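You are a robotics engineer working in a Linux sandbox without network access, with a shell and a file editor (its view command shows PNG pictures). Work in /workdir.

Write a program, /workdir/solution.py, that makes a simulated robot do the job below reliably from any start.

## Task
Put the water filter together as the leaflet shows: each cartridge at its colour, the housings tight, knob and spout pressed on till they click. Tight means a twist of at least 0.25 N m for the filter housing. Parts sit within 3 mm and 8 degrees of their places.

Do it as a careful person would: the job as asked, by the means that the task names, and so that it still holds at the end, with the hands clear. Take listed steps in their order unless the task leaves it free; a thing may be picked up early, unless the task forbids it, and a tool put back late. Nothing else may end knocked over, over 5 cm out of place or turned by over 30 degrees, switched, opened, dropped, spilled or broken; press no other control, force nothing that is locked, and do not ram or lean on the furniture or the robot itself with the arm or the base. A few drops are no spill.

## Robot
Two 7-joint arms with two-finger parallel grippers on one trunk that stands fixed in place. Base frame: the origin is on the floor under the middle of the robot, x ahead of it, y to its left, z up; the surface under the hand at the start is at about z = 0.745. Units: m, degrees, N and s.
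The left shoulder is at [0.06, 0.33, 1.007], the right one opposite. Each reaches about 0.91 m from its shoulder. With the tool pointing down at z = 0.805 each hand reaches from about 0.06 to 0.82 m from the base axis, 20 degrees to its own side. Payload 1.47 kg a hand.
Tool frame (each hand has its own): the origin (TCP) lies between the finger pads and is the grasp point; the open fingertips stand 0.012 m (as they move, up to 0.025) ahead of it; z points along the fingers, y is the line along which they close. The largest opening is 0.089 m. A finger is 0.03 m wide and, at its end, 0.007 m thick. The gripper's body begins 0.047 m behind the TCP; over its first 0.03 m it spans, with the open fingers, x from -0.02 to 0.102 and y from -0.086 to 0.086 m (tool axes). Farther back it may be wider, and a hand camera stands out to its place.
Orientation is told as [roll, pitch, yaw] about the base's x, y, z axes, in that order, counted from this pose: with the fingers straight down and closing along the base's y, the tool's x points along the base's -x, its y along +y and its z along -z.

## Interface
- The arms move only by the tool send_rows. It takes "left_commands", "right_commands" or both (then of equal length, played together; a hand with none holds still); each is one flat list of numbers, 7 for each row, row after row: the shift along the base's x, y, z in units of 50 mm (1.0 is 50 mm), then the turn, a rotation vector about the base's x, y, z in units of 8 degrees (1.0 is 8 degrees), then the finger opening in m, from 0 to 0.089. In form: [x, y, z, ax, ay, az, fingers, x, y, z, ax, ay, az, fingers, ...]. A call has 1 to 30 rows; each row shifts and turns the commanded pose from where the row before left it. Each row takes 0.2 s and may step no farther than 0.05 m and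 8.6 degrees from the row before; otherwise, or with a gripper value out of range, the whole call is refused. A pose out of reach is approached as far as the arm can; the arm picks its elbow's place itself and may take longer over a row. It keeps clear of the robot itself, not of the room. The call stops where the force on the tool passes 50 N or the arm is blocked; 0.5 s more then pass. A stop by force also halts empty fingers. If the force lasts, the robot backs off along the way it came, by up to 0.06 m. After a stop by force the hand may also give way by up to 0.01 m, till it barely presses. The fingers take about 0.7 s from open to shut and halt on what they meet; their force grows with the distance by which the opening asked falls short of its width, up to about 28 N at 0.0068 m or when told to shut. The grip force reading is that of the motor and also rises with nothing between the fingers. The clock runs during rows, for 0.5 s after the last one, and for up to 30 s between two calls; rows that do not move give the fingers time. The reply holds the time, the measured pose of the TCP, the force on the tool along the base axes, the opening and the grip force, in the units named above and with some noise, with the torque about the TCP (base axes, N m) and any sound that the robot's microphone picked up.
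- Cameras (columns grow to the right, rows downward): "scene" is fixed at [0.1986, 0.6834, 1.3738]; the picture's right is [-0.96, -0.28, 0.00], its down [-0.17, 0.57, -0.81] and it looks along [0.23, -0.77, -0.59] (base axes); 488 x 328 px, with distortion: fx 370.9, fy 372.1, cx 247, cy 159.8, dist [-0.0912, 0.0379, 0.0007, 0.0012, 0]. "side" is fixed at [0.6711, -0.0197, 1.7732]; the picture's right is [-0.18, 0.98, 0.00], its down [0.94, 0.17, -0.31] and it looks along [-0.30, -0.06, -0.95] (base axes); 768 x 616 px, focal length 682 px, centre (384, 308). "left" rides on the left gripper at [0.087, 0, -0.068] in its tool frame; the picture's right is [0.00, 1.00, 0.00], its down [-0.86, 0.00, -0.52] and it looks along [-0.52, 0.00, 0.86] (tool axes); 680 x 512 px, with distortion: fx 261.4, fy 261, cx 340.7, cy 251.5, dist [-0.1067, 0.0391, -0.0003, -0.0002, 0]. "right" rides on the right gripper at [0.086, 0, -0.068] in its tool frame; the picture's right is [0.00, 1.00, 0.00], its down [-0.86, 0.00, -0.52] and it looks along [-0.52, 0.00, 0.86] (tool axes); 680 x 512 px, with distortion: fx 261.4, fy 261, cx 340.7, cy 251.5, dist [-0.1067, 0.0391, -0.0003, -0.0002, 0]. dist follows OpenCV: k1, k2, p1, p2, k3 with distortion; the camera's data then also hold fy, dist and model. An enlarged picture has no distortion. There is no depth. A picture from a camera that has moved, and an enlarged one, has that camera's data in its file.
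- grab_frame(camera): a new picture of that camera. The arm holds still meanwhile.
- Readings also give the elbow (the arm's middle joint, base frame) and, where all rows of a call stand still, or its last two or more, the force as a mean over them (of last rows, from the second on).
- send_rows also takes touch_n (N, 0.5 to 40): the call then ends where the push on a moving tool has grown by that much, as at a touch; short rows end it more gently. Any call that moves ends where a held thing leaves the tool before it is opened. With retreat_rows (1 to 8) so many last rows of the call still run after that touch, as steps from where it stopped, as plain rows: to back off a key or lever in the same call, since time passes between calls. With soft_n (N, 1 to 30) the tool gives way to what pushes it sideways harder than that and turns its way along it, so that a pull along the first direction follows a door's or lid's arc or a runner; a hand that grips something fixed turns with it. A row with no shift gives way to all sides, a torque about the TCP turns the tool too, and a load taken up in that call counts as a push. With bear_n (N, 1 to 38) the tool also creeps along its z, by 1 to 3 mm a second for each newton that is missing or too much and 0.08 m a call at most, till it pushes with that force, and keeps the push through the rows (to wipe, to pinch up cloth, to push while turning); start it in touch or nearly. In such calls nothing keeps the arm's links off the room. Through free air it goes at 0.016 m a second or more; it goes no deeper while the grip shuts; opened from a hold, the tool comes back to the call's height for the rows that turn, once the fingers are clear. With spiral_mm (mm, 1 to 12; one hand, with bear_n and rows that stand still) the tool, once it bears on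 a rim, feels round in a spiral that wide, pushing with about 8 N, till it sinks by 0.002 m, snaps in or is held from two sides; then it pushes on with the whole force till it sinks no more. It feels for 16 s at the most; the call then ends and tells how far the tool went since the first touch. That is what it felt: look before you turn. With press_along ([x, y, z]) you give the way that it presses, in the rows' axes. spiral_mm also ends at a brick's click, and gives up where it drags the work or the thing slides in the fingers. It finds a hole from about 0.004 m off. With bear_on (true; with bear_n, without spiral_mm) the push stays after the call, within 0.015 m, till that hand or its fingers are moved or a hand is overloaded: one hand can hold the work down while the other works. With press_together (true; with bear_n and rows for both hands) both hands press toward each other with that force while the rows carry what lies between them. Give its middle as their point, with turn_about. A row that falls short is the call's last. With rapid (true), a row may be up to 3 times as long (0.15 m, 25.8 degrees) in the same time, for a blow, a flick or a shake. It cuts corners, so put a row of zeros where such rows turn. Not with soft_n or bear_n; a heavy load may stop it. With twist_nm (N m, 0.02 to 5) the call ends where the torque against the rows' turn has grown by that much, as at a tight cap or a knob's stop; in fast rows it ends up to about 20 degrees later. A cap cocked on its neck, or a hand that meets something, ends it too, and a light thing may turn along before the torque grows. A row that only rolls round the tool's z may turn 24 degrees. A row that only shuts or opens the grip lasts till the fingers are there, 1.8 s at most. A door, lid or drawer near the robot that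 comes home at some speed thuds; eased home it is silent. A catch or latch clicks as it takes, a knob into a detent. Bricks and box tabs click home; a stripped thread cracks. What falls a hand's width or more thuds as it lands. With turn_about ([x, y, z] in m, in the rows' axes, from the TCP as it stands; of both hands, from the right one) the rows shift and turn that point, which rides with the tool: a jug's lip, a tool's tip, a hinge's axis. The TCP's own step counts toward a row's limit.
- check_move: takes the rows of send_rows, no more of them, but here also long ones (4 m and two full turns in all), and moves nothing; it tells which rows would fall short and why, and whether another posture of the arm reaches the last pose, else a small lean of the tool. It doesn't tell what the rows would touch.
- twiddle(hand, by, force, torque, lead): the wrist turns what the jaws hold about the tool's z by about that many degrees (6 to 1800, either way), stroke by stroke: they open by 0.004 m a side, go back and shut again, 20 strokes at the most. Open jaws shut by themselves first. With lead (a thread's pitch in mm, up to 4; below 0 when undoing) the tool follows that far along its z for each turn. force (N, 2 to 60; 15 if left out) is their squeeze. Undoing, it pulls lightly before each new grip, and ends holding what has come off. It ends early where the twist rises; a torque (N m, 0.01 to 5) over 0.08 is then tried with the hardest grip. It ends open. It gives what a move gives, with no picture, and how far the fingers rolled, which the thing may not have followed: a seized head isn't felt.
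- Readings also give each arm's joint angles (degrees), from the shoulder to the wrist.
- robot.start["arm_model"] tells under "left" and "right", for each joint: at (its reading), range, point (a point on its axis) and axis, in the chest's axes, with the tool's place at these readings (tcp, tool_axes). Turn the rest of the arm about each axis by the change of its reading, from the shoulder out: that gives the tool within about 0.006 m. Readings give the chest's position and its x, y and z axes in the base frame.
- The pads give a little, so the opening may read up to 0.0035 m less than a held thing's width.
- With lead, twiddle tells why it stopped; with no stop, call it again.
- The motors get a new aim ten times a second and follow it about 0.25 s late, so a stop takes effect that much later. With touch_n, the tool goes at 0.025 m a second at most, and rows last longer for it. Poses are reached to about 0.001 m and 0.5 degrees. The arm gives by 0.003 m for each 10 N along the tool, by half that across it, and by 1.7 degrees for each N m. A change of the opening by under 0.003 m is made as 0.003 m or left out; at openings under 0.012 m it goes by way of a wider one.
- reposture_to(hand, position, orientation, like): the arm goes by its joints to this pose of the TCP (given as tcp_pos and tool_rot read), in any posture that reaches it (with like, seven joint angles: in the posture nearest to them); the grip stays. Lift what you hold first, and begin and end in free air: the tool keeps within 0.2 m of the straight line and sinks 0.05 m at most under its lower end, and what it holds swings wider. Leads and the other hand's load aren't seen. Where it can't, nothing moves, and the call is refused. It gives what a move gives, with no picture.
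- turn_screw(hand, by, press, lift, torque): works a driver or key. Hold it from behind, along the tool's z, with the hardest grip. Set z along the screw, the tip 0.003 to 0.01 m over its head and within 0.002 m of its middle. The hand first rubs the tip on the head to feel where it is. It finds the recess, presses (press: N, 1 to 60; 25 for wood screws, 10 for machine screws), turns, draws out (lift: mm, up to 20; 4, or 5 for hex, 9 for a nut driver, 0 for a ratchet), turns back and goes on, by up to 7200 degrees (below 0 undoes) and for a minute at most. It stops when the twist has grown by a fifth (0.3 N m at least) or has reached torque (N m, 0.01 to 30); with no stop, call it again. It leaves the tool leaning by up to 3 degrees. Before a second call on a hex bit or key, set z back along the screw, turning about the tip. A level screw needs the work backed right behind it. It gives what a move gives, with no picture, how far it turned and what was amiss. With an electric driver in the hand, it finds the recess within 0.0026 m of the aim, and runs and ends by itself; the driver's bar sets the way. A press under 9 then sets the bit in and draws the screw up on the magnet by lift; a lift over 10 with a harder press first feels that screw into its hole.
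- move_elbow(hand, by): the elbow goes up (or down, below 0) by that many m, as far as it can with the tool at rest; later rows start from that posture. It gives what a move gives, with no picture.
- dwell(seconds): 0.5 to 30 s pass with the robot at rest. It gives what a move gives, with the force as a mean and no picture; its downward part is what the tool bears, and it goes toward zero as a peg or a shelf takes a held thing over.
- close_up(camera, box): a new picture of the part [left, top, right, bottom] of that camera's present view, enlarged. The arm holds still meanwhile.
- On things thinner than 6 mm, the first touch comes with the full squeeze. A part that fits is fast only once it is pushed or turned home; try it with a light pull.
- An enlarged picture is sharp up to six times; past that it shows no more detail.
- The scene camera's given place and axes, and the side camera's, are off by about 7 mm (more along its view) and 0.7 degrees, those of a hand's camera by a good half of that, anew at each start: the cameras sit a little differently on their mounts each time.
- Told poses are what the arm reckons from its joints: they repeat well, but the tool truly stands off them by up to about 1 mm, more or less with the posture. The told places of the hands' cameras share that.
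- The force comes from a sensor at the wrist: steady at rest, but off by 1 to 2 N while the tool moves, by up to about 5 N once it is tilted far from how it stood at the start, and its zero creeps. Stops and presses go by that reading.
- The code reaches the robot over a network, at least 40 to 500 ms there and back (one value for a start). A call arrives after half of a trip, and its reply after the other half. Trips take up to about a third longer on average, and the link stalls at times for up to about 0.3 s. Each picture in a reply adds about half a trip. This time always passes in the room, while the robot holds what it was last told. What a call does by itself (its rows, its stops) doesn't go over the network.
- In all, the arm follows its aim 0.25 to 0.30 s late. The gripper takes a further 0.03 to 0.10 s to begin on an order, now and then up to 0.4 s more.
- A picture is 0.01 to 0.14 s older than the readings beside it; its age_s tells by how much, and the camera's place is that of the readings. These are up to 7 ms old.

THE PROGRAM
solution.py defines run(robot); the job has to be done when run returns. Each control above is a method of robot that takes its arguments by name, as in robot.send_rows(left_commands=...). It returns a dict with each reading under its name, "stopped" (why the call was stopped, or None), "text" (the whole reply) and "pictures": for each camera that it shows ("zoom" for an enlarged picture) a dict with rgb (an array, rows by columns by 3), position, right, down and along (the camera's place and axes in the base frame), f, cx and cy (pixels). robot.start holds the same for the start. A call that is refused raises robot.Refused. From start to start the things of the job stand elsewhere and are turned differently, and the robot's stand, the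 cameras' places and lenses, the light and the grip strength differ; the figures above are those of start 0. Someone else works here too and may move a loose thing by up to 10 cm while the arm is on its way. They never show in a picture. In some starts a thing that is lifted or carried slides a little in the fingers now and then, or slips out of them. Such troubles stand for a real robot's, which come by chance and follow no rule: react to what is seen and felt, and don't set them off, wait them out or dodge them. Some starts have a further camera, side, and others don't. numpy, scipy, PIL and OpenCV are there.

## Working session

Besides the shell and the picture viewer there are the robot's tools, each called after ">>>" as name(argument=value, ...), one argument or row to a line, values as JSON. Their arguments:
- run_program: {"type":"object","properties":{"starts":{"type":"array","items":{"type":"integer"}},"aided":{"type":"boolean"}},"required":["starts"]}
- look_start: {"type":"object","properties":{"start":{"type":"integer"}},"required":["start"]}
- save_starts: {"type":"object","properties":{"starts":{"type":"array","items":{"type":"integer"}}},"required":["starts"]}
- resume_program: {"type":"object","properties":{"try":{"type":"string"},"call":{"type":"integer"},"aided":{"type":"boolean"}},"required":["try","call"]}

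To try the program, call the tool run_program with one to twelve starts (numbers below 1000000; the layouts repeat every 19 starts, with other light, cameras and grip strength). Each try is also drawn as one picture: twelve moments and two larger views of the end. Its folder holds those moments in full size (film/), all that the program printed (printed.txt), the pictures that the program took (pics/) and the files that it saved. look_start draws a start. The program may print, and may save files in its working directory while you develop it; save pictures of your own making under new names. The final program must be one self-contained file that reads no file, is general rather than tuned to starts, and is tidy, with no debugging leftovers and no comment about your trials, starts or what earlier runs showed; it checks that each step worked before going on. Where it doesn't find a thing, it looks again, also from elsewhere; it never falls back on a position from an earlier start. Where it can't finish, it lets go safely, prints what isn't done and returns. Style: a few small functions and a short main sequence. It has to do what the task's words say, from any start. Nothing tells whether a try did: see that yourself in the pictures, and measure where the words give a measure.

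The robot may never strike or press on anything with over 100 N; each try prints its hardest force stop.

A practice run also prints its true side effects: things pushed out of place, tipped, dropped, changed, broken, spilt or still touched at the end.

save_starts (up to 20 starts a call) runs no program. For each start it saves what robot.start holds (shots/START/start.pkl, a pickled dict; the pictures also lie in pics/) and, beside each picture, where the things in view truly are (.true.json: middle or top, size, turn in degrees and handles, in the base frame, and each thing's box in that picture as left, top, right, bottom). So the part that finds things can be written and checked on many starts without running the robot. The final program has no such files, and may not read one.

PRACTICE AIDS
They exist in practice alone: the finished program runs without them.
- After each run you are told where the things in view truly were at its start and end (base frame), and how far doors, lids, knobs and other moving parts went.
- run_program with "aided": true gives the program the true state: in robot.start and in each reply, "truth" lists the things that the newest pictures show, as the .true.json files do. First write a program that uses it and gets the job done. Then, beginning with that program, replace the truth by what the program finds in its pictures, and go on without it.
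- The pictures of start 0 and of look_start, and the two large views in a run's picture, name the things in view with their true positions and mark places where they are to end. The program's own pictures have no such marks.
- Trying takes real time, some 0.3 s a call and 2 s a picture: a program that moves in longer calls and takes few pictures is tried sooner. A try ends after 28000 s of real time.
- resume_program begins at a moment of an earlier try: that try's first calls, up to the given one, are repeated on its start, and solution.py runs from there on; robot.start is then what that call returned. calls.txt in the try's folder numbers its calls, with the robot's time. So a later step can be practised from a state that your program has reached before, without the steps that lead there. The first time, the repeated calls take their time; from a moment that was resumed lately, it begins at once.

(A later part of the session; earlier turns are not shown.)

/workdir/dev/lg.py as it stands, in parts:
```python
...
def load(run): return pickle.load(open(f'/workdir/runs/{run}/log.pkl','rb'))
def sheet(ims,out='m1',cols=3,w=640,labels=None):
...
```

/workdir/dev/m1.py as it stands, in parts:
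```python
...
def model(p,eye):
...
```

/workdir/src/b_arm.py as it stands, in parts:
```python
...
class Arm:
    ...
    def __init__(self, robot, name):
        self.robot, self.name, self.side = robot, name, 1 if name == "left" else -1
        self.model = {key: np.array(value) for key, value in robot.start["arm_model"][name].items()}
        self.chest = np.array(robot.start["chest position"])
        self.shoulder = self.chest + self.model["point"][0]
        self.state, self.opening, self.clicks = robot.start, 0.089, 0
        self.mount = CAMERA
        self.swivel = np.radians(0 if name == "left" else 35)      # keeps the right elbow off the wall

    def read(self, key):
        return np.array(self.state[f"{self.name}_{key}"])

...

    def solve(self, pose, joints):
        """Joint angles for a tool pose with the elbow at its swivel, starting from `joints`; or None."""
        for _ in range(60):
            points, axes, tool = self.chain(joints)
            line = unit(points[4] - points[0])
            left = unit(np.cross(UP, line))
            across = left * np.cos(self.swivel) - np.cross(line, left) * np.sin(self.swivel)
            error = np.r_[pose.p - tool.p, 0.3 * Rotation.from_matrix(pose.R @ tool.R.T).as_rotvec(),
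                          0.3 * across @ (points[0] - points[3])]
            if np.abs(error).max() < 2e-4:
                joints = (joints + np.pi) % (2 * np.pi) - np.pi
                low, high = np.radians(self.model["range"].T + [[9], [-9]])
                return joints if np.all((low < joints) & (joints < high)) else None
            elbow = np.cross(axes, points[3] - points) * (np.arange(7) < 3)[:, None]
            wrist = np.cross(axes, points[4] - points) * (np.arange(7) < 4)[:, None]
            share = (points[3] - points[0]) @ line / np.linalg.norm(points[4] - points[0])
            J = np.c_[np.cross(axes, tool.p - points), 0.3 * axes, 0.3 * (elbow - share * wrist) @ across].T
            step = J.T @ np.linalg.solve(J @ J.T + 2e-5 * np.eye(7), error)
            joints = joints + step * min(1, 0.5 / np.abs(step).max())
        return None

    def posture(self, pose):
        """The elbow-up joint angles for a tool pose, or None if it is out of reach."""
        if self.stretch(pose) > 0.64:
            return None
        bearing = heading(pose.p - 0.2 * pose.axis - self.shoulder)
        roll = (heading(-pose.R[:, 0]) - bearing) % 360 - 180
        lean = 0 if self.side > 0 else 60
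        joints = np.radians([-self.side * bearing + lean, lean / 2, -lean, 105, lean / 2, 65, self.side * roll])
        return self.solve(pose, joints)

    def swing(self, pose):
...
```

```bash
cd /workdir && cat dev/t_survey.py dev/t_ik.py dev/lg.py dev/meas.py
```

```text
import pickle, time
def run(robot):
    arms=[Arm(robot,'left'),Arm(robot,'right')]; log=[]
    for a in arms: a.grip(.012)
    for x,y,z,yaw,pitch in ((.40,.17,1.11,15,0),(.60,.20,1.09,180,15)):
        for a in arms:
            t=a.state['time_s']; T=Pose((x,a.side*y,z),tool_axes(a.side*yaw,pitch)); q0=a.read('joint angles')
            try: a.swing(T)
            except Exception as e: print('ERR',e)
            print(a.name[0],q0.round(),np.degrees(a.posture(T)).round(),a.read('joint angles').round(),((a.pose.p-T.p)*1000).round(1),a.read('elbow'),round(a.state['time_s']-t,1))
            a.send([np.zeros(6)])
        for a in arms:
            o=robot.grab_frame(camera=a.name); log.append(dict(o['pictures'][a.name],arm=a.name,p=a.pose.p,R=a.pose.R,opening=a.opening,truth=o.get('truth')))
    pickle.dump(log,open('log.pkl','wb'))
from lib import *
import pickle,time
class Rb: start=pickle.load(open('/workdir/shots/0/start.pkl','rb'))
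for n in('left','right'):
    a=Arm(Rb,n); s=a.side
    for p,yaw,pitch in(((.4,.17,1.11),15,0),((.6,.2,1.09),180,15),((.3,.28,.775),60,0),((.42,.43,.78),60,0),((.42,.43,.78),200,0),((.75,.3,.78),60,0),((.82,.37,.78),20,-20),((.5,-.15,.92),100,0),((.42,0,1.05),90,-45),((.42,0,1.05),270,45),((.25,.3,1.2),60,0)):
        T=Pose(np.array(p)*[1,s,1],tool_axes(s*yaw,pitch)); t=time.time(); q=a.posture(T)
        print(n,p,yaw,pitch,round(a.stretch(T),3),None if q is None else (np.degrees(q).round(),a.chain(q)[0][3].round(2)),round(time.time()-t,3))
import pickle, cv2, numpy as np
def load(run): return pickle.load(open(f'/workdir/runs/{run}/log.pkl','rb'))
def sheet(ims,out='m1',cols=3,w=640,labels=None):
    t=[]
    for k,i in enumerate(ims):
        i=i['rgb'] if isinstance(i,dict) else i
        if i.ndim==2: i=np.dstack([i]*3)
        if i.dtype!=np.uint8: i=np.clip(i*255,0,255).astype(np.uint8)
        h=int(w*.753); s=min(w/i.shape[1],h/i.shape[0])
        j=cv2.resize(i,(int(i.shape[1]*s),int(i.shape[0]*s)),interpolation=cv2.INTER_AREA if s<1 else cv2.INTER_LINEAR)
        c=np.zeros((h,w,3),np.uint8); c[:j.shape[0],:j.shape[1]]=j[:h,:w]
        cv2.putText(c,str(labels[k] if labels else k),(3,14),0,.5,(255,255,0),1); t.append(c)
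    while len(t)%cols: t.append(np.zeros_like(t[0]))
    cv2.imwrite(f'/workdir/view/{out}.png',np.vstack([np.hstack(t[i:i+cols]) for i in range(0,len(t),cols)])[:,:,::-1])
import numpy as np, cv2
from scipy.spatial.transform import Rotation as Rot
from scipy.optimize import least_squares
from scipy.ndimage import map_coordinates
from lg import *
def cam(P,m):
    A=np.array([P['right'],P['down'],P['along']]); return P['position']+m[:3]@A, Rot.from_rotvec(m[3:6]).as_matrix()@A
def proj(P,m,X):
    o,A=cam(P,m); d=(X-o)@A.T; x=d[:,:2]/d[:,2:]
    if 'dist' in P:
        k=P['dist']; r2=(x*x).sum(1,keepdims=True); x=x*(1+k[0]*r2+k[1]*r2*r2)
    s=1+(m[6] if len(m)>6 else 0)
    return x*s*[P['f'],P.get('fy',P['f'])]+[P['cx'],P['cy']]
def search(P,m,X,O,W,rad):
    if 'L' not in P: P['L']=cv2.GaussianBlur(np.log(P['rgb'].astype(np.float32)+40),(0,0),1.)
    u=proj(P,m,X); n=proj(P,m,X+O[0]*1e-4)-u; t=proj(P,m,X+O[1]*1e-4)-u
    nn=np.c_[t[:,1],-t[:,0]]; nn/=np.linalg.norm(nn,axis=1,keepdims=True); nn*=np.sign((nn*n).sum(1))[:,None]
    px=P['f']/np.median((X-P['position'])@P['along']); k=max(3,int(rad*px)); s=np.arange(-k-1,k+2)
    g=(u[:,None]+nn[:,None]*s[None,:,None]).astype(np.float32)
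    v=cv2.remap(P['L'],g[...,0],g[...,1],cv2.INTER_LINEAR,borderValue=(np.nan,)*3)
    d=v[:,:-2]-v[:,2:]; e=np.where(np.abs(W).sum(1)[:,None]>0,(d*W[:,None]).sum(2),np.linalg.norm(d,axis=2)); e=np.nan_to_num(e)
    i=np.clip((e*np.exp(-.5*(s[1:-1]/k)**2)).argmax(1),1,e.shape[1]-2); r=np.arange(len(i)); a,b,c=e[r,i-1],e[r,i],e[r,i+1]
    ok=(b>=a)&(b>=c)&(b>.04)&~np.isnan(v).any((1,2)); off=s[1:-1][i]+.5*(a-c)/np.minimum(a-2*b+c,-1e-6)
    return u+nn*off[:,None],nn,ok,px
```

View /workdir/start0/pics/000_side.png

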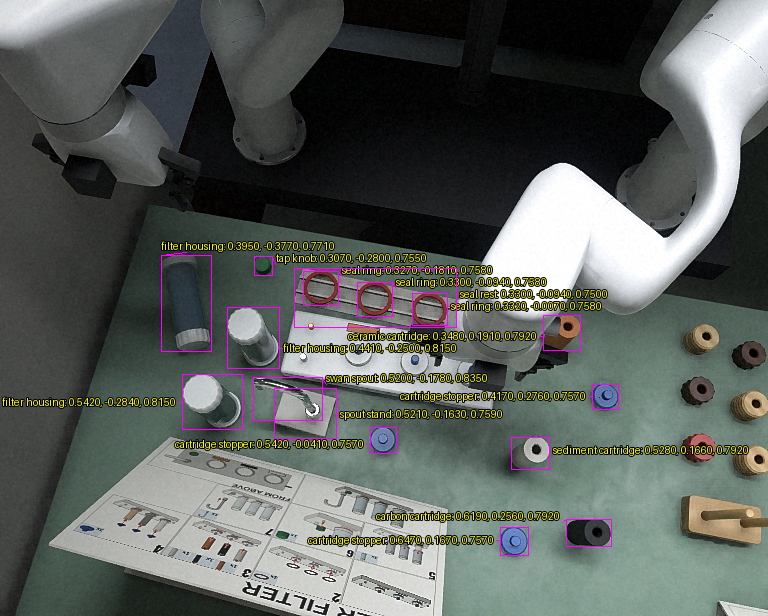

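```bash
cd /workdir && cat solution.py | tail -20 && python3 -c "
import pickle,json
s=pickle.load(open('shots/0/start.pkl','rb'))
print(s.keys())
print(s['arm_model']['left'])
print(json.load(open('shots/0/pics/000_scene.true.json')))
"; ls shots/0/pics
```

```text
    def grip(self, opening):
        self.opening = float(np.clip(opening, 0, 0.089))
        self.send([np.zeros(6)])
        return float(self.read("opening"))


import pickle, time
def run(robot):
    arms=[Arm(robot,'left'),Arm(robot,'right')]; log=[]
    for a in arms: a.grip(.012)
    for x,y,z,yaw,pitch in ((.40,.17,1.11,15,0),(.60,.20,1.09,180,15)):
        for a in arms:
            t=a.state['time_s']; T=Pose((x,a.side*y,z),tool_axes(a.side*yaw,pitch)); q0=a.read('joint angles')
            try: a.swing(T)
            except Exception as e: print('ERR',e)
            print(a.name[0],q0.round(),np.degrees(a.posture(T)).round(),a.read('joint angles').round(),((a.pose.p-T.p)*1000).round(1),a.read('elbow'),round(a.state['time_s']-t,1))
            a.send([np.zeros(6)])
        for a in arms:
            o=robot.grab_frame(camera=a.name); log.append(dict(o['pictures'][a.name],arm=a.name,p=a.pose.p,R=a.pose.R,opening=a.opening,truth=o.get('truth')))
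    pickle.dump(log,open('log.pkl','wb'))
dict_keys(['stopped', 'text', 'time_s', 'left_tcp_pos', 'left_tool_rot', 'left_wrist_force', 'left_wrist_torque', 'left_opening', 'left_grip_force', 'left_joint angles', 'left_elbow', 'right_tcp_pos', 'right_tool_rot', 'right_wrist_force', 'right_wrist_torque', 'right_opening', 'right_grip_force', 'right_joint angles', 'right_elbow', 'chest position', 'chest axes', 'pictures', 'arm_model'])
{'at': [28.5, 1.68, 5.75, 111.63, -0.18, 66.66, -145.67], 'range': [[-175.0, 175.0], [-116.0, 118.0], [-175.0, 175.0], [-3.0, 181.0], [-175.0, 175.0], [-95.0, 178.0], [-175.0, 175.0]], 'point': [[0.06, 0.33, 0.0], [0.06, 0.33, 0.0], [0.0675, 0.3259, 0.2929], [0.1109, 0.2964, 0.2913], [0.3961, 0.1019, 0.227], [0.3961, 0.1019, 0.227], [0.459, 0.059, 0.1301]], 'axis': [[0.0, 0.0, -1.0], [0.4772, 0.8788, 0.0], [-0.0257, 0.0139, -0.9996], [0.5628, 0.8266, -0.0029], [-0.7585, 0.5179, 0.3956], [0.5639, 0.8259, 0.0], [-0.0005, 0.0004, 1.0]], 'slides': [False, False, False, False, False, False, False], 'tcp': [0.459, 0.059, -0.0197], 'tool_axes': [[-1.0, -0.0001, -0.0005], [-0.0001, 1.0, -0.0004], [0.0005, -0.0004, -1.0]]}
{'time_s': 0.0, 'things': [{'name': 'seal ring', 'centre': [0.332, -0.007, 0.758], 'size': [0.055, 0.055, 0.004], 'yaw': -2.0, 'tilt': 0, 'foot_top_z': [0.756, 0.76], 'box': [264, 189, 285, 204]}, {'name': 'sediment cartridge', 'centre': [0.528, 0.166, 0.792], 'size': [0.034, 0.034, 0.095], 'yaw': 140.0, 'tilt': 0, 'foot_top_z': [0.745, 0.84], 'box': [163, 196, 183, 237]}, {'name': 'cartridge stopper', 'centre': [0.542, -0.041, 0.757], 'size': [0.038, 0.038, 0.025], 'yaw': 111.0, 'tilt': 0, 'foot_top_z': [0.745, 0.77], 'box': [196, 169, 210, 180]}, {'name': 'seal ring', 'centre': [0.33, -0.094, 0.758], 'size': [0.055, 0.055, 0.004],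 'yaw': -2.0, 'tilt': 0, 'foot_top_z': [0.756, 0.76], 'box': [272, 169, 292, 182]}, {'name': 'carbon cartridge', 'centre': [0.619, 0.256, 0.792], 'size': [0.034, 0.034, 0.095], 'yaw': 172.0, 'tilt': 0, 'foot_top_z': [0.745, 0.84], 'box': [104, 216, 130, 258]}, {'name': 'cartridge stopper', 'centre': [0.647, 0.167, 0.757], 'size': [0.038, 0.038, 0.025], 'yaw': 6.0, 'tilt': 0, 'foot_top_z': [0.745, 0.77], 'box': [122, 212, 139, 225]}, {'name': 'seal ring', 'centre': [0.327, -0.181, 0.758], 'size': [0.055, 0.055, 0.004], 'yaw': -2.0, 'tilt': 0, 'foot_top_z': [0.756, 0.76], 'box': [280, 152, 298, 164]}, {'name': 'ceramic cartridge', 'centre': [0.348, 0.191, 0.792], 'size': [0.034, 0.034, 0.095], 'yaw': 145.0, 'tilt': 0, 'foot_top_z': [0.745, 0.84], 'box': [237, 221, 255, 264]}, {'name': 'cartridge stopper', 'centre': [0.417, 0.276, 0.757], 'size': [0.038, 0.038, 0.025], 'yaw': 171.0, 'tilt': 0, 'foot_top_z': [0.745, 0.77], 'box': [193, 271, 212, 287]}, {'name': 'filter housing', 'centre': [0.542, -0.284, 0.815], 'size': [0.054, 0.053, 0.14], 'yaw': 3.0, 'tilt': 0, 'foot_top_z': [0.745, 0.885], 'box': [224, 91, 239, 137]}, {'name': 'filter housing', 'centre': [0.441, -0.25, 0.815], 'size': [0.054, 0.053, 0.14], 'yaw': 0.0, 'tilt': 0, 'foot_top_z': [0.745, 0.885], 'box': [249, 100, 267, 144]}, {'name': 'filter housing', 'centre': [0.395, -0.377, 0.771], 'size': [0.054, 0.053, 0.14], 'yaw': 115.0, 'tilt': 91, 'foot_top_z': [0.743, 0.798], 'box': [259, 108, 303, 128]}, {'name': 'swan spout', 'centre': [0.52, -0.178, 0.835], 'size': [0.077, 0.021, 0.158], 'yaw': -94.0, 'tilt': 2, 'foot_top_z': [0.755, 0.916], 'box': [218, 99, 231, 155]}, {'name': 'tap knob', 'centre': [0.307, -0.28, 0.755], 'size': [0.026, 0.026, 0.02], 'yaw': -72.0, 'tilt': 0, 'foot_top_z': [0.745, 0.765], 'box':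 [297, 137, 306, 147]}, {'name': 'seal rest', 'centre': [0.33, -0.094, 0.75], 'size': [0.25, 0.06, 0.011], 'yaw': -92.0, 'tilt': 0, 'foot_top_z': [0.745, 0.756], 'box': [258, 150, 302, 212]}, {'name': 'spout stand', 'centre': [0.521, -0.163, 0.759], 'size': [0.08, 0.06, 0.028], 'yaw': -94.0, 'tilt': 0, 'foot_top_z': [0.745, 0.773], 'box': [210, 143, 238, 163]}]}
000_left.json
000_left.png
000_left.true.json
000_right.json
000_right.png
000_right.true.json
000_scene.json
000_scene.png
000_scene.true.json
000_side.json
000_side.png
000_side.true.json
```

```bash
cd /workdir && python3 -c "
import pickle,json,numpy as np
for i in range(0,38,2):
    s=pickle.load(open(f'shots/{i}/start.pkl','rb'))
    print(i,s['chest position'],np.abs(np.array(s['chest axes'])-np.eye(3)).max(),s['left_tcp_pos'],s['left_tool_rot'],s['right_tcp_pos'],s['right_tool_rot'],list(s['pictures']),s['right_elbow'])
s=pickle.load(open('shots/0/start.pkl','rb'))
print(s['arm_model']['right'])
"
```

```text
0 [0.0, -0.0, 1.007] 0.0 [0.4591, 0.0592, 0.9874] [0.0, 0.0, 0.0] [0.3681, -0.3445, 1.1028] [0.0, 0.0, -0.1] ['scene', 'right', 'left', 'side'] [-0.0078, -0.1741, 1.2508]
2 [-0.0001, 0.0, 1.0069] 0.0 [0.41, 0.2148, 1.0407] [0.0, 0.0, 0.0] [0.4354, -0.157, 1.0301] [0.0, 0.0, 0.0] ['scene', 'right', 'left', 'side'] [0.0651, -0.367, 1.3019]
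4 [-0.0001, -0.0, 1.0071] 0.0 [0.4443, 0.1293, 1.0168] [0.0, 0.0, 0.0] [0.3899, -0.2489, 1.0865] [-0.1, 0.0, 0.0] ['scene', 'right', 'left', 'side'] [0.0529, -0.4959, 1.2539]
6 [0.0, 0.0001, 1.0069] 0.0 [0.3704, 0.1291, 1.0762] [0.1, -0.1, 0.0] [0.4176, -0.1997, 1.0792] [-0.1, 0.0, 0.0] ['scene', 'right', 'left', 'side'] [0.0479, -0.4101, 1.293]
8 [0.0001, 0.0, 1.007] 0.0 [0.3739, 0.1178, 1.0727] [0.0, 0.0, 0.1] [0.4332, -0.1632, 1.0202] [0.0, 0.0, 0.0] ['scene', 'right', 'left', 'side'] [0.065, -0.3761, 1.3009]
10 [-0.0002, 0.0002, 1.0069] 0.0 [0.3837, 0.0771, 1.0927] [0.0, 0.0, 0.0] [0.4073, -0.3457, 1.0257] [0.0, -0.1, 0.1] ['scene', 'right', 'left', 'side'] [0.016, -0.1751, 1.2569]
12 [-0.0001, 0.0, 1.007] 0.0 [0.375, 0.113, 1.0674] [-0.1, -0.1, 0.0] [0.4049, -0.2235, 1.093] [0.0, -0.1, 0.0] ['scene', 'right', 'left', 'side'] [0.067, -0.473, 1.2678]
14 [0.0001, -0.0001, 1.007] 0.0 [0.3708, 0.1253, 1.0905] [0.0, 0.0, 0.0] [0.4293, -0.1735, 1.0218] [0.0, 0.0, 0.0] ['scene', 'right', 'left', 'side'] [0.0477, -0.362, 1.3031]
16 [-0.0, 0.0, 1.0069] 0.0 [0.4022, 0.5377, 1.047] [0.0, 0.0, 0.0] [0.3388, -0.1958, 1.1173] [0.0, 0.0, 0.0] ['scene', 'right', 'left', 'side'] [0.0259, -0.4672, 1.269]
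18 [0.0001, -0.0, 1.0071] 0.0 [0.3527, 0.1699, 1.1154] [0.0, 0.0, 0.0] [0.3753, -0.1128, 1.0775] [0.1, 0.0, -0.1] ['scene', 'right', 'left', 'side'] [0.0439, -0.381, 1.2999]
20 [-0.0, 0.0, 1.0071] 0.0 [0.372, 0.1226, 1.1057] [0.0, 0.0, 0.0] [0.4259, -0.1805, 1.009] [0.0, 0.0, 0.1] ['scene', 'right', 'left', 'side'] [0.0631, -0.4012, 1.296]
22 [0.0001, -0.0002, 1.0069] 0.0 [0.4049, 0.2246, 1.1008] [-0.1, 0.0, 0.1] [0.4162, -0.2025, 1.0159] [0.0, 0.0, 0.0] ['scene', 'right', 'left', 'side'] [0.077, -0.461, 1.2739]
24 [-0.0001, 0.0001, 1.007] 0.0 [0.4518, 0.0991, 1.0285] [0.1, 0.1, 0.0] [0.3533, -0.2991, 1.117] [0.0, 0.0, 0.0] ['scene', 'right', 'left', 'side'] [-0.021, -0.4688, 1.258]
26 [-0.0001, -0.0001, 1.0071] 0.0 [0.3562, 0.1629, 1.0897] [0.0, 0.0, 0.0] [0.4424, -0.1361, 1.016] [0.0, 0.0, 0.0] ['scene', 'right', 'left', 'side'] [0.0759, -0.3509, 1.303]
28 [-0.0, -0.0002, 1.0071] 0.0 [0.3726, 0.1196, 1.1088] [0.1, 0.1, -0.2] [0.4068, -0.2224, 1.063] [0.0, 0.0, -0.1] ['scene', 'right', 'left', 'side'] [0.0289, -0.42, 1.2889]
30 [0.0001, 0.0001, 1.0072] 0.0 [0.3789, 0.0969, 1.088] [-0.1, -0.1, -0.1] [0.4034, -0.2261, 1.0852] [0.0, 0.0, 0.1] ['scene', 'right', 'left', 'side'] [0.066, -0.4771, 1.266]
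32 [0.0002, 0.0001, 1.0071] 0.0 [0.4203, 0.1941, 1.01] [0.1, -0.1, 0.0] [0.3665, -0.1379, 1.1011] [0.0, 0.0, 0.0] ['scene', 'right', 'left', 'side'] [0.0361, -0.4029, 1.295]
34 [0.0, 0.0, 1.007] 0.0 [0.3626, 0.1488, 1.1061] [0.1, 0.0, 0.0] [0.4323, -0.1647, 1.0448] [0.0, 0.0, 0.0] ['scene', 'right', 'left', 'side'] [0.0599, -0.3729, 1.302]
36 [0.0, -0.0, 1.007] 0.0 [0.5479, 0.0818, 1.0426] [0.0, 0.0, 0.0] [0.3682, -0.2811, 1.1128] [0.1, -0.1, -0.1] ['scene', 'right', 'left', 'side'] [-0.0019, -0.4659, 1.2639]
{'at': [-56.54, -42.88, 33.95, 122.76, 22.36, 94.49, 151.61], 'range': [[-175.0, 175.0], [-116.0, 118.0], [-175.0, 175.0], [-3.0, 181.0], [-175.0, 175.0], [-95.0, 178.0], [-175.0, 175.0]], 'point': [[0.06, -0.33, 0.0], [0.06, -0.33, 0.0], [-0.0499, -0.1636, 0.2147], [-0.0079, -0.1741, 0.2443], [0.3015, -0.3081, 0.3426], [0.3015, -0.3081, 0.3426], [0.3683, -0.3443, 0.2456]], 'axis': [[0.0, 0.0, 1.0], [0.8343, 0.5513, 0.0], [-0.3752, 0.5678, 0.7327], [0.4665, 0.7987, -0.38], [0.8766, -0.4747, 0.0783], [0.4763, 0.8793, -0.0009], [-0.0004, -0.0008, -1.0]], 'slides': [False, False, False, False, False, False, False], 'tcp': [0.3682, -0.3445, 0.0958], 'tool_axes': [[-1.0, 0.001, 0.0004], [0.001, 1.0, -0.0008], [-0.0004, -0.0008, -1.0]]}
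```

```bash
cd /workdir && python3 -c "
import json,glob,numpy as np
for i in range(19):
    T={}
    for f in glob.glob(f'shots/{i}/pics/*.true.json')+glob.glob(f'shots/{i+19}/pics/*.true.json')[:0]:
        for t in json.load(open(f))['things']: T[(t['name'],tuple(t['centre']))]=t
    s=''
    for (n,c),t in sorted(T.items()):
        if n in('filter housing',): s+=f' H({c[0]:.2f},{c[1]:.2f},{\"L%d\"%t[\"yaw\"] if t[\"tilt\"]>45 else \"S\"})'
        if n=='swan spout': s+=f' Sp({c[0]:.2f},{c[1]:.2f},{t[\"yaw\"]:.0f})'
        if n=='tap knob': s+=f' K({c[0]:.2f},{c[1]:.2f})'
        if n=='seal rest': s+=f' R({c[0]:.2f},{c[1]:.2f},{t[\"yaw\"]:.0f})'
        if 'eaflet' in n: s+=f' Lf({c[0]:.2f},{c[1]:.2f},{t[\"yaw\"]:.0f})'
    print(i,s)
"
```

```text
0  H(0.40,-0.38,L115) H(0.44,-0.25,S) H(0.54,-0.28,S) R(0.33,-0.09,-92) Sp(0.52,-0.18,-94) K(0.31,-0.28)
1  H(0.49,-0.25,L-6) H(0.66,-0.27,L76) H(0.75,-0.24,L-129) R(0.43,0.06,-91) Sp(0.68,-0.07,-78) K(0.46,-0.13)
2  H(0.54,-0.25,L-179) H(0.69,-0.36,L-71) H(0.69,-0.20,L177) R(0.46,0.10,-78) Sp(0.75,0.03,-52) K(0.49,-0.11)
3  H(0.52,-0.26,L151) H(0.71,-0.19,L-108) H(0.72,-0.29,L-86) Sp(0.68,-0.04,-81) K(0.47,-0.09)
4  H(0.56,-0.31,L79) H(0.67,-0.23,S) H(0.80,-0.28,L87) R(0.47,0.04,-85) Sp(0.69,-0.14,-118) K(0.48,-0.16)
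5  H(0.42,-0.43,L75) H(0.48,-0.30,S) H(0.60,-0.33,L75) R(0.37,-0.03,-71) Sp(0.63,-0.18,-96) K(0.39,-0.29)
6  H(0.43,-0.34,L119) H(0.57,-0.26,S) H(0.70,-0.31,L-25) R(0.39,0.00,-92) Sp(0.61,-0.10,-90) K(0.46,-0.15)
7  H(0.53,-0.15,S) H(0.55,-0.28,L-46) H(0.67,-0.22,L36) R(0.47,0.08,-93) Sp(0.70,-0.05,-94) K(0.42,-0.16)
8  H(0.50,-0.21,L-89) H(0.56,-0.33,L78) H(0.69,-0.29,L0) R(0.40,0.05,-95) Sp(0.64,-0.03,-101) K(0.40,-0.13)
9  H(0.50,-0.21,L93) H(0.60,-0.33,L127) H(0.69,-0.23,L75) R(0.40,0.09,-85) Sp(0.65,-0.12,-99) K(0.42,-0.13)
10  H(0.51,-0.27,L-57) H(0.53,-0.41,L-140) H(0.70,-0.34,L-146) R(0.35,-0.06,-93) Sp(0.58,-0.18,-93) K(0.33,-0.23)
11  H(0.59,-0.39,S) H(0.59,-0.28,L87) H(0.72,-0.39,L-7) R(0.48,-0.03,-87) Sp(0.73,-0.19,-123) K(0.49,-0.22)
12  H(0.49,-0.36,L-16) H(0.65,-0.25,S) H(0.66,-0.38,L-138) R(0.45,-0.05,-98) Sp(0.73,-0.07,-68) K(0.41,-0.28)
13  H(0.42,-0.18,L63) H(0.56,-0.17,L-118) H(0.63,-0.29,L123) R(0.40,0.04,-97) Sp(0.64,-0.00,-110) K(0.35,-0.13)
14  H(0.54,-0.34,L88) H(0.55,-0.22,L118) H(0.71,-0.21,L-180) R(0.40,-0.02,-91) Sp(0.65,0.02,-67) K(0.47,-0.14)
15  H(0.59,-0.20,S) H(0.64,-0.31,L78) H(0.81,-0.24,L65) R(0.45,0.06,-100) Sp(0.67,-0.10,-101) K(0.45,-0.12)
16  H(0.55,-0.43,L51) H(0.56,-0.32,L90) H(0.73,-0.35,L97) Sp(0.74,-0.17,-65) K(0.47,-0.21)
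17  H(0.43,-0.30,L-74) H(0.50,-0.44,L45) H(0.67,-0.36,L90) Lf(0.72,-0.06,-86) R(0.34,-0.07,-85) Sp(0.55,-0.24,-90) K(0.33,-0.31)
18  H(0.48,-0.26,L0) H(0.62,-0.25,L-79) H(0.64,-0.16,S) R(0.46,0.08,-93) Sp(0.68,-0.07,-103) K(0.43,-0.10)
```

```bash
cd /workdir && python3 - <<'E'
import re
s=open('src/b_arm.py').read()
s=s.replace('''        self.swivel = np.radians(0 if name == "left" else 35)      # keeps the right elbow off the wall
''','''        self.swivels = np.radians((0, -20) if name == "left" else (35, 50))      # keep the elbows off the wall
''')
s=s.replace('''    def solve(self, pose, joints):
        """Joint angles for a tool pose with the elbow at its swivel, starting from `joints`; or None."""''','''    def solve(self, pose, swivel, joints):
        """Joint angles for a tool pose with the elbow at this swivel, starting from `joints`; or None."""''')
s=s.replace("np.cos(self.swivel)","np.cos(swivel)").replace("np.sin(self.swivel)","np.sin(swivel)")
s=s.replace('''                low, high = np.radians(self.model["range"].T + [[9], [-9]])
                return joints if np.all((low < joints) & (joints < high)) else None''','''                low, high = np.radians(self.model["range"].T + [[6], [-6]])
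                if not np.all((low < joints) & (joints < high)): print('lim',np.degrees(joints).round())
                return joints if np.all((low < joints) & (joints < high)) else None''')
s=s.replace("        return self.solve(pose, joints)\n","        return self.solve(pose, self.swivels[0], joints)\n")
open('/tmp/b_arm_t.py','w').write(s)
E
cat src/a_base.py /tmp/b_arm_t.py > dev/lib.py; cd dev; python3 t_ik.py
```

```text
left (0.4, 0.17, 1.11) 15 0 0.461 (array([  25.,  -19.,    0.,  113.,    0.,   86., -140.]), array([0.02, 0.35, 1.3 ])) 0.003
left (0.6, 0.2, 1.09) 180 15 0.518 (array([15.,  3.,  0., 97., -4., 65., 16.]), array([0.13, 0.31, 1.3 ])) 0.001
left (0.3, 0.28, 0.775) 60 0 0.17 (array([  12.,  -18.,    0.,  174.,   -0.,   24., -108.]), array([0.02, 0.34, 1.3 ])) 0.003
left (0.42, 0.43, 0.78) 60 0 0.298 (array([ -16.,    4.,   -0.,  149.,   -0.,   27., -136.]), array([0.13, 0.35, 1.3 ])) 0.002
left (0.42, 0.43, 0.78) 200 0 0.298 (array([-16.,   4.,  -0., 149.,  -0.,  27.,   4.]), array([0.13, 0.35, 1.3 ])) 0.002
left (0.75, 0.3, 0.78) 60 0 0.615 (array([   2.,   58.,   -0.,   60.,    0.,   62., -118.]), array([0.34, 0.32, 1.12])) 0.002
left (0.82, 0.37, 0.78) 20 -20 0.609 (array([  -2.,   60.,   -0.,   63.,  -10.,   38., -155.]), array([0.34, 0.34, 1.11])) 0.002
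left (0.5, -0.15, 0.92) 100 0 0.597 (array([ 47.,  39.,  -0.,  69.,   0.,  72., -33.]), array([0.21, 0.16, 1.2 ])) 0.002
left (0.42, 0, 1.05) 90 -45 0.612 (array([ 56.,  35.,  -0.,  60., -27., 122., -41.]), array([0.18, 0.16, 1.22])) 0.002
left (0.42, 0, 1.05) 270 45 0.612 (array([ 56.,  35.,  -0.,  60., -27., 122., 139.]), array([0.18, 0.16, 1.22])) 0.002
left (0.25, 0.3, 1.2) 60 0 0.455 (array([   9.,  -46.,   -0.,  114.,   -0.,  112., -111.]), array([-0.11,  0.36,  1.25])) 0.002
right (0.4, 0.17, 1.11) 15 0 0.461 (array([ 142.,   32., -134.,  112.,   22.,   92., -162.]), array([-0.01, -0.22,  1.28])) 0.003
right (0.6, 0.2, 1.09) 180 15 0.518 (array([ 89.,  28., -92.,  96.,  30.,  71.,  -6.]), array([ 0.11, -0.2 ,  1.27])) 0.002
right (0.3, 0.28, 0.775) 60 0 0.17 (array([ 137.,   37., -109.,  169.,   59.,   42., -148.]), array([-0.03, -0.18,  1.25])) 0.003
lim [  70.   35.  -81.  145.   55.   44. -175.]
right (0.42, 0.43, 0.78) 60 0 0.298 None 0.002
right (0.42, 0.43, 0.78) 200 0 0.298 (array([ 70.,  35., -81., 145.,  55.,  44., -35.]), array([ 0.17, -0.18,  1.24])) 0.002
right (0.75, 0.3, 0.78) 60 0 0.615 (array([  23.,   65.,  -39.,   58.,   38.,   68., -133.]), array([ 0.33, -0.25,  1.1 ])) 0.003
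lim [  20.   67.  -38.   61.   39.   44. -177.]
right (0.82, 0.37, 0.78) 20 -20 0.609 None 0.002
right (0.5, -0.15, 0.92) 100 0 0.597 (array([ 75.,  48., -48.,  68.,  34.,  78., -49.]), array([ 0.16, -0.11,  1.18])) 0.002
right (0.42, 0, 1.05) 90 -45 0.612 (array([ 84.,  43., -50.,  62.,  -5., 116., -57.]), array([ 0.12, -0.11,  1.2 ])) 0.002
right (0.42, 0, 1.05) 270 45 0.612 (array([ 84.,  43., -50.,  62.,  -5., 116., 123.]), array([ 0.12, -0.11,  1.2 ])) 0.002
right (0.25, 0.3, 1.2) 60 0 0.455 (array([ 158.,   48., -168.,  114.,   10.,  113., -130.]), array([-0.11, -0.25,  1.24])) 0.005
```

```bash
cd /workdir && sed -i 's/\[\[9\], \[-9\]\]/[[6], [-6]]/' src/b_arm.py && cat src/a_base.py src/b_arm.py > dev/lib.py && cat dev/lib.py dev/t_survey.py > solution.py
```

```text
(no output)
```

>>> run_program(
  starts=[2,10,16,5],
  aided=true,
)

```text
start 2: the program ran to its end; ended at 19 s after 14 calls; force stops 0; side effects: none; picture: runs/011_start2/film.png
truly, at the start (base frame, m): seal ring middle [0.438, 0.182, 0.758], turned 12.0 degrees; sediment cartridge middle [0.726, 0.267, 0.792], turned 109.0 degrees; cartridge stopper middle [0.747, 0.142, 0.757], turned 113.0 degrees; seal ring middle [0.456, 0.097, 0.758], turned 12.0 degrees; carbon cartridge middle [0.572, 0.34, 0.792], turned 105.0 degrees; cartridge stopper middle [0.423, 0.341, 0.757], turned 7.0 degrees; seal ring middle [0.474, 0.012, 0.758], turned 12.0 degrees; ceramic cartridge middle [0.594, 0.249, 0.792], turned -42.0 degrees; cartridge stopper middle [0.614, 0.45, 0.757], turned -140.0 degrees; filter housing middle [0.686, -0.196, 0.771], turned 177.0 degrees; filter housing middle [0.686, -0.364, 0.771], turned -71.0 degrees; filter housing middle [0.542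, -0.247, 0.771], turned -179.0 degrees; swan spout middle [0.753, 0.028, 0.835], turned -52.0 degrees; tap knob middle [0.494, -0.112, 0.755], turned 51.0 degrees; seal rest middle [0.456, 0.097, 0.75], turned -78.0 degrees; ribbed roller middle [0.455, 0.51, 0.765], turned -90.0 degrees
truly, at the end (base frame, m): seal ring middle [0.438, 0.182, 0.758], turned 12.0 degrees; sediment cartridge middle [0.726, 0.267, 0.792], turned 109.0 degrees; cartridge stopper middle [0.747, 0.142, 0.757], turned 113.0 degrees; seal ring middle [0.456, 0.097, 0.758], turned 12.0 degrees; carbon cartridge middle [0.572, 0.34, 0.792], turned 105.0 degrees; cartridge stopper middle [0.423, 0.341, 0.757], turned 7.0 degrees; seal ring middle [0.474, 0.012, 0.758], turned 12.0 degrees; ceramic cartridge middle [0.594, 0.249, 0.792], turned -42.0 degrees; cartridge stopper middle [0.614, 0.45, 0.757], turned -140.0 degrees; filter housing middle [0.686, -0.196, 0.771], turned 177.0 degrees; filter housing middle [0.686, -0.364, 0.771], turned -71.0 degrees; filter housing middle [0.542, -0.247, 0.771], turned -179.0 degrees; swan spout middle [0.753, 0.028, 0.835], turned -52.0 degrees; tap knob middle [0.494, -0.112, 0.755], turned 51.0 degrees; seal rest middle [0.456, 0.097, 0.75], turned -78.0 degrees; spout stand middle [0.744, 0.04, 0.759], turned -52.0 degrees
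l [  38.  -22.  -16.  126.   -6.   76. -156.] [  25.  -19.   -0.  113.   -0.   86. -140.] [  25.  -19.   -0.  113.   -0.   86. -140.] [ 0.  -0.1 -0.1] [0.0168 0.3499 1.3011] 2.6
r [  56.  -14.  -28.  120.   -7.   73. -149.] [ 142.   32. -134.  112.   22.   92. -162.] [ 139.   33. -133.  112.   23.   92. -163.] [-0.5 -0.3  0.1] [-0.014  -0.2162  1.2721] 4.9
l [  26.  -19.   -0.  113.    0.   86. -140.] [15.  3.  0. 97. -4. 65. 16.] [11.  3.  4. 97. -4. 65. 16.] [-0.2  0.2 -0.2] [0.1269 0.3131 1.2971] 7.9
r [ 139.   33. -133.  111.   23.   93. -163.] [ 89.  28. -92.  96.  30.  71.  -6.] [ 89.  26. -91.  96.  28.  70.  -5.] [ 0.3  0.3 -0.1] [ 0.1151 -0.2009  1.2691] 9.0

start 10: the program ran to its end; ended at 26 s after 14 calls; force stops 0; side effects: none; picture: runs/011_start10/film.png
truly, at the start (base frame, m): seal ring middle [0.354, 0.027, 0.758], turned -3.0 degrees; sediment cartridge middle [0.559, 0.171, 0.792], turned -115.0 degrees; cartridge stopper middle [0.467, 0.145, 0.757], turned -101.0 degrees; seal ring middle [0.35, -0.06, 0.758], turned -3.0 degrees; carbon cartridge middle [0.45, 0.303, 0.792], turned -42.0 degrees; cartridge stopper middle [0.597, 0.03, 0.757], turned 61.0 degrees; seal ring middle [0.345, -0.147, 0.758], turned -3.0 degrees; ceramic cartridge middle [0.583, 0.101, 0.792], turned -100.0 degrees; cartridge stopper middle [0.471, 0.215, 0.757], turned -85.0 degrees; filter housing middle [0.7, -0.341, 0.771], turned -146.0 degrees; filter housing middle [0.528, -0.405, 0.771], turned -140.0 degrees; filter housing middle [0.505, -0.268, 0.771], turned -57.0 degrees; swan spout middle [0.584, -0.183, 0.835], turned -93.0 degrees; tap knob middle [0.325, -0.23, 0.755], turned -4.0 degrees; spout stand middle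 [0.584, -0.168, 0.759], turned -93.0 degrees; seal rest middle [0.35, -0.06, 0.75], turned -93.0 degrees
truly, at the end (base frame, m): seal ring middle [0.354, 0.027, 0.758], turned -3.0 degrees; sediment cartridge middle [0.559, 0.171, 0.792], turned -115.0 degrees; cartridge stopper middle [0.467, 0.145, 0.757], turned -101.0 degrees; seal ring middle [0.35, -0.06, 0.758], turned -3.0 degrees; carbon cartridge middle [0.45, 0.303, 0.792], turned -42.0 degrees; cartridge stopper middle [0.597, 0.03, 0.757], turned 61.0 degrees; seal ring middle [0.345, -0.147, 0.758], turned -3.0 degrees; ceramic cartridge middle [0.583, 0.101, 0.792], turned -100.0 degrees; cartridge stopper middle [0.471, 0.215, 0.757], turned -85.0 degrees; filter housing middle [0.7, -0.341, 0.771], turned -146.0 degrees; filter housing middle [0.528, -0.405, 0.771], turned -140.0 degrees; filter housing middle [0.505, -0.268, 0.771], turned -57.0 degrees; swan spout middle [0.584, -0.183, 0.835], turned -93.0 degrees; tap knob middle [0.325, -0.23, 0.755], turned -4.0 degrees; spout stand middle [0.584, -0.168, 0.759], turned -93.0 degrees; wooden dowel middle [0.615, 0.423, 0.821], turned 0.0 degrees
l [  40.  -13.   -2.  110.   -0.   83. -142.] [  25.  -19.    0.  113.    0.   86. -140.] [  26.  -19.   -0.  113.   -0.   86. -140.] [-0.3 -0.3 -0.2] [0.0171 0.3509 1.3008] 3.5
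r [-61. -40.  44. 130.  27.  81. 152.] [ 142.   32. -134.  112.   22.   92. -162.] [ 139.   33. -133.  112.   24.   93. -163.] [ 0.  -0.1 -0.6] [-0.0131 -0.215   1.2721] 10.0
l [  26.  -19.   -0.  113.   -0.   86. -140.] [15.  3.  0. 97. -4. 65. 16.] [11.  3.  4. 98. -5. 64. 16.] [ 0.2 -0.5  0.1] [0.1259 0.3131 1.297 ] 12.5
r [ 139.   33. -133.  111.   24.   93. -163.] [ 89.  28. -92.  96.  30.  71.  -6.] [ 89.  26. -91.  96.  28.  70.  -5.] [ 0.7 -0.3  0.2] [ 0.114  -0.2022  1.2701] 10.4

start 16: the program ran to its end; ended at 26 s after 14 calls; force stops 0; side effects: none; picture: runs/011_start16/film.png
truly, at the start (base frame, m): seal ring middle [0.451, 0.047, 0.758], turned 7.0 degrees; sediment cartridge middle [0.645, 0.106, 0.792], turned -78.0 degrees; cartridge stopper middle [0.682, 0.027, 0.757], turned 168.0 degrees; seal ring middle [0.462, -0.039, 0.758], turned 7.0 degrees; carbon cartridge middle [0.639, 0.195, 0.792], turned 31.0 degrees; cartridge stopper middle [0.462, 0.229, 0.757], turned 116.0 degrees; seal ring middle [0.473, -0.125, 0.758], turned 7.0 degrees; ceramic cartridge middle [0.562, 0.158, 0.792], turned 153.0 degrees; cartridge stopper middle [0.689, -0.069, 0.757], turned -16.0 degrees; filter housing middle [0.728, -0.349, 0.771], turned 97.0 degrees; filter housing middle [0.554, -0.433, 0.771], turned 51.0 degrees; filter housing middle [0.562, -0.316, 0.771], turned 90.0 degrees; swan spout middle [0.741, -0.173, 0.835], turned -65.0 degrees; tap knob middle [0.469, -0.215, 0.755], turned -76.0 degrees; red studded roller middle [0.47, 0.51, 0.76], turned -90.0 degrees; end knob middle [0.465, 0.582, 0.757], turned 0.0 degrees
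truly, at the end (base frame, m): seal ring middle [0.451, 0.047, 0.758], turned 7.0 degrees; sediment cartridge middle [0.645, 0.106, 0.792], turned -78.0 degrees; cartridge stopper middle [0.682, 0.027, 0.757], turned 168.0 degrees; seal ring middle [0.462, -0.039, 0.758], turned 7.0 degrees; carbon cartridge middle [0.639, 0.195, 0.792], turned 31.0 degrees; cartridge stopper middle [0.462, 0.229, 0.757], turned 116.0 degrees; seal ring middle [0.473, -0.125, 0.758], turned 7.0 degrees; ceramic cartridge middle [0.562, 0.158, 0.792], turned 153.0 degrees; cartridge stopper middle [0.689, -0.069, 0.757], turned -16.0 degrees; filter housing middle [0.728, -0.349, 0.771], turned 97.0 degrees; filter housing middle [0.554, -0.433, 0.771], turned 51.0 degrees; filter housing middle [0.562, -0.316, 0.771], turned 90.0 degrees; swan spout middle [0.741, -0.173, 0.835], turned -65.0 degrees; tap knob middle [0.469, -0.215, 0.755], turned -76.0 degrees; wooden dowel middle [0.715, 0.373, 0.821], turned 0.0 degrees; spout stand middle [0.735, -0.159, 0.759], turned -65.0 degrees
l [-63. -17.  27. 119.   8.  76. 142.] [  25.  -19.    0.  113.    0.   86. -140.] [  25.  -19.    0.  113.   -0.   86. -140.] [ 0.2 -0.4  0.2] [0.0179 0.35   1.301 ] 8.0
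r [  67.  -37.  -27.  120.  -16.   93. -136.] [ 142.   32. -134.  112.   22.   92. -162.] [ 139.   33. -133.  112.   24.   92. -163.] [-0.2  0.   0.5] [-0.015  -0.2151  1.2711] 10.5
l [  25.  -19.    0.  113.   -0.   86. -140.] [15.  3.  0. 97. -4. 65. 16.] [15.  3.  0. 97. -4. 65. 17.] [-0.1 -0.2 -0.2] [0.1271 0.3119 1.296 ] 8.8
r [ 139.   33. -133.  112.   24.   92. -163.] [ 89.  28. -92.  96.  30.  71.  -6.] [ 89.  26. -91.  96.  28.  70.  -5.] [ 0.  -0.1  0.1] [ 0.1139 -0.2019  1.2701] 9.8

start 5: the program ran to its end; ended at 19 s after 14 calls; force stops 0; side effects: none; picture: runs/011_start5/film.png
truly, at the start (base frame, m): seal ring middle [0.341, 0.051, 0.758], turned 19.0 degrees; sediment cartridge middle [0.602, 0.136, 0.792], turned 79.0 degrees; cartridge stopper middle [0.608, 0.239, 0.757], turned 65.0 degrees; seal ring middle [0.369, -0.031, 0.758], turned 19.0 degrees; carbon cartridge middle [0.54, 0.163, 0.792], turned -7.0 degrees; cartridge stopper middle [0.394, 0.214, 0.757], turned 147.0 degrees; seal ring middle [0.398, -0.113, 0.758], turned 19.0 degrees; ceramic cartridge middle [0.616, -0.028, 0.792], turned 103.0 degrees; cartridge stopper middle [0.339, 0.14, 0.757], turned -175.0 degrees; filter housing middle [0.597, -0.331, 0.771], turned 75.0 degrees; filter housing middle [0.424, -0.428, 0.771], turned 75.0 degrees; filter housing middle [0.48, -0.305, 0.815], turned 0.0 degrees; swan spout middle [0.63, -0.185, 0.835], turned -96.0 degrees; tap knob middle [0.391, -0.286, 0.755], turned -24.0 degrees; seal rest middle [0.369, -0.031, 0.75], turned -71.0 degrees; spout stand middle [0.632, -0.17, 0.759], turned -96.0 degrees
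truly, at the end (base frame, m): seal ring middle [0.341, 0.051, 0.758], turned 19.0 degrees; sediment cartridge middle [0.602, 0.136, 0.792], turned 79.0 degrees; cartridge stopper middle [0.608, 0.239, 0.757], turned 65.0 degrees; seal ring middle [0.369, -0.031, 0.758], turned 19.0 degrees; carbon cartridge middle [0.54, 0.163, 0.792], turned -7.0 degrees; cartridge stopper middle [0.394, 0.214, 0.757], turned 147.0 degrees; seal ring middle [0.398, -0.113, 0.758], turned 19.0 degrees; ceramic cartridge middle [0.616, -0.028, 0.792], turned 103.0 degrees; cartridge stopper middle [0.339, 0.14, 0.757], turned -175.0 degrees; filter housing middle [0.597, -0.331, 0.771], turned 75.0 degrees; filter housing middle [0.424, -0.428, 0.771], turned 75.0 degrees; filter housing middle [0.48, -0.305, 0.815], turned 0.0 degrees; swan spout middle [0.63, -0.185, 0.835], turned -96.0 degrees; tap knob middle [0.391, -0.286, 0.755], turned -24.0 degrees; wooden dowel middle [0.615, 0.373, 0.821], turned 0.0 degrees; leaflet middle [0.793, -0.119, 0.878], turned -92.0 degrees
l [  40.  -12.   -1.  108.   -0.   84. -142.] [  25.  -19.   -0.  113.   -0.   86. -140.] [  25.  -19.    0.  113.    0.   86. -140.] [-0.3  0.2  0. ] [0.0171 0.3501 1.3009] 2.7
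r [  68.  -38.  -38.  123.  -22.   89. -143.] [ 142.   32. -134.  112.   22.   92. -162.] [ 139.   33. -133.  112.   24.   92. -163.] [-0.1 -0.1  0. ] [-0.0141 -0.2149  1.2719] 5.2
l [  25.  -19.    0.  113.    0.   86. -140.] [15.  3.  0. 97. -4. 65. 16.] [15.  3.  0. 97. -4. 65. 16.] [ 0.   0.5 -0.2] [0.1271 0.3119 1.2961] 8.2
r [ 139.   33. -133.  112.   24.   92. -163.] [ 89.  28. -92.  96.  30.  71.  -6.] [ 89.  26. -91.  96.  28.  70.  -4.] [ 0.  -0.7  0.5] [ 0.1151 -0.201   1.27  ] 9.1
```

```bash
cd /workdir/dev && python3 -c "
from lg import *
a=load('011_start2'); b=load('011_start10')
sheet(a,cols=2,w=680)
sheet(b,out='m2',cols=2,w=680)"
```

```text
(no output)
```

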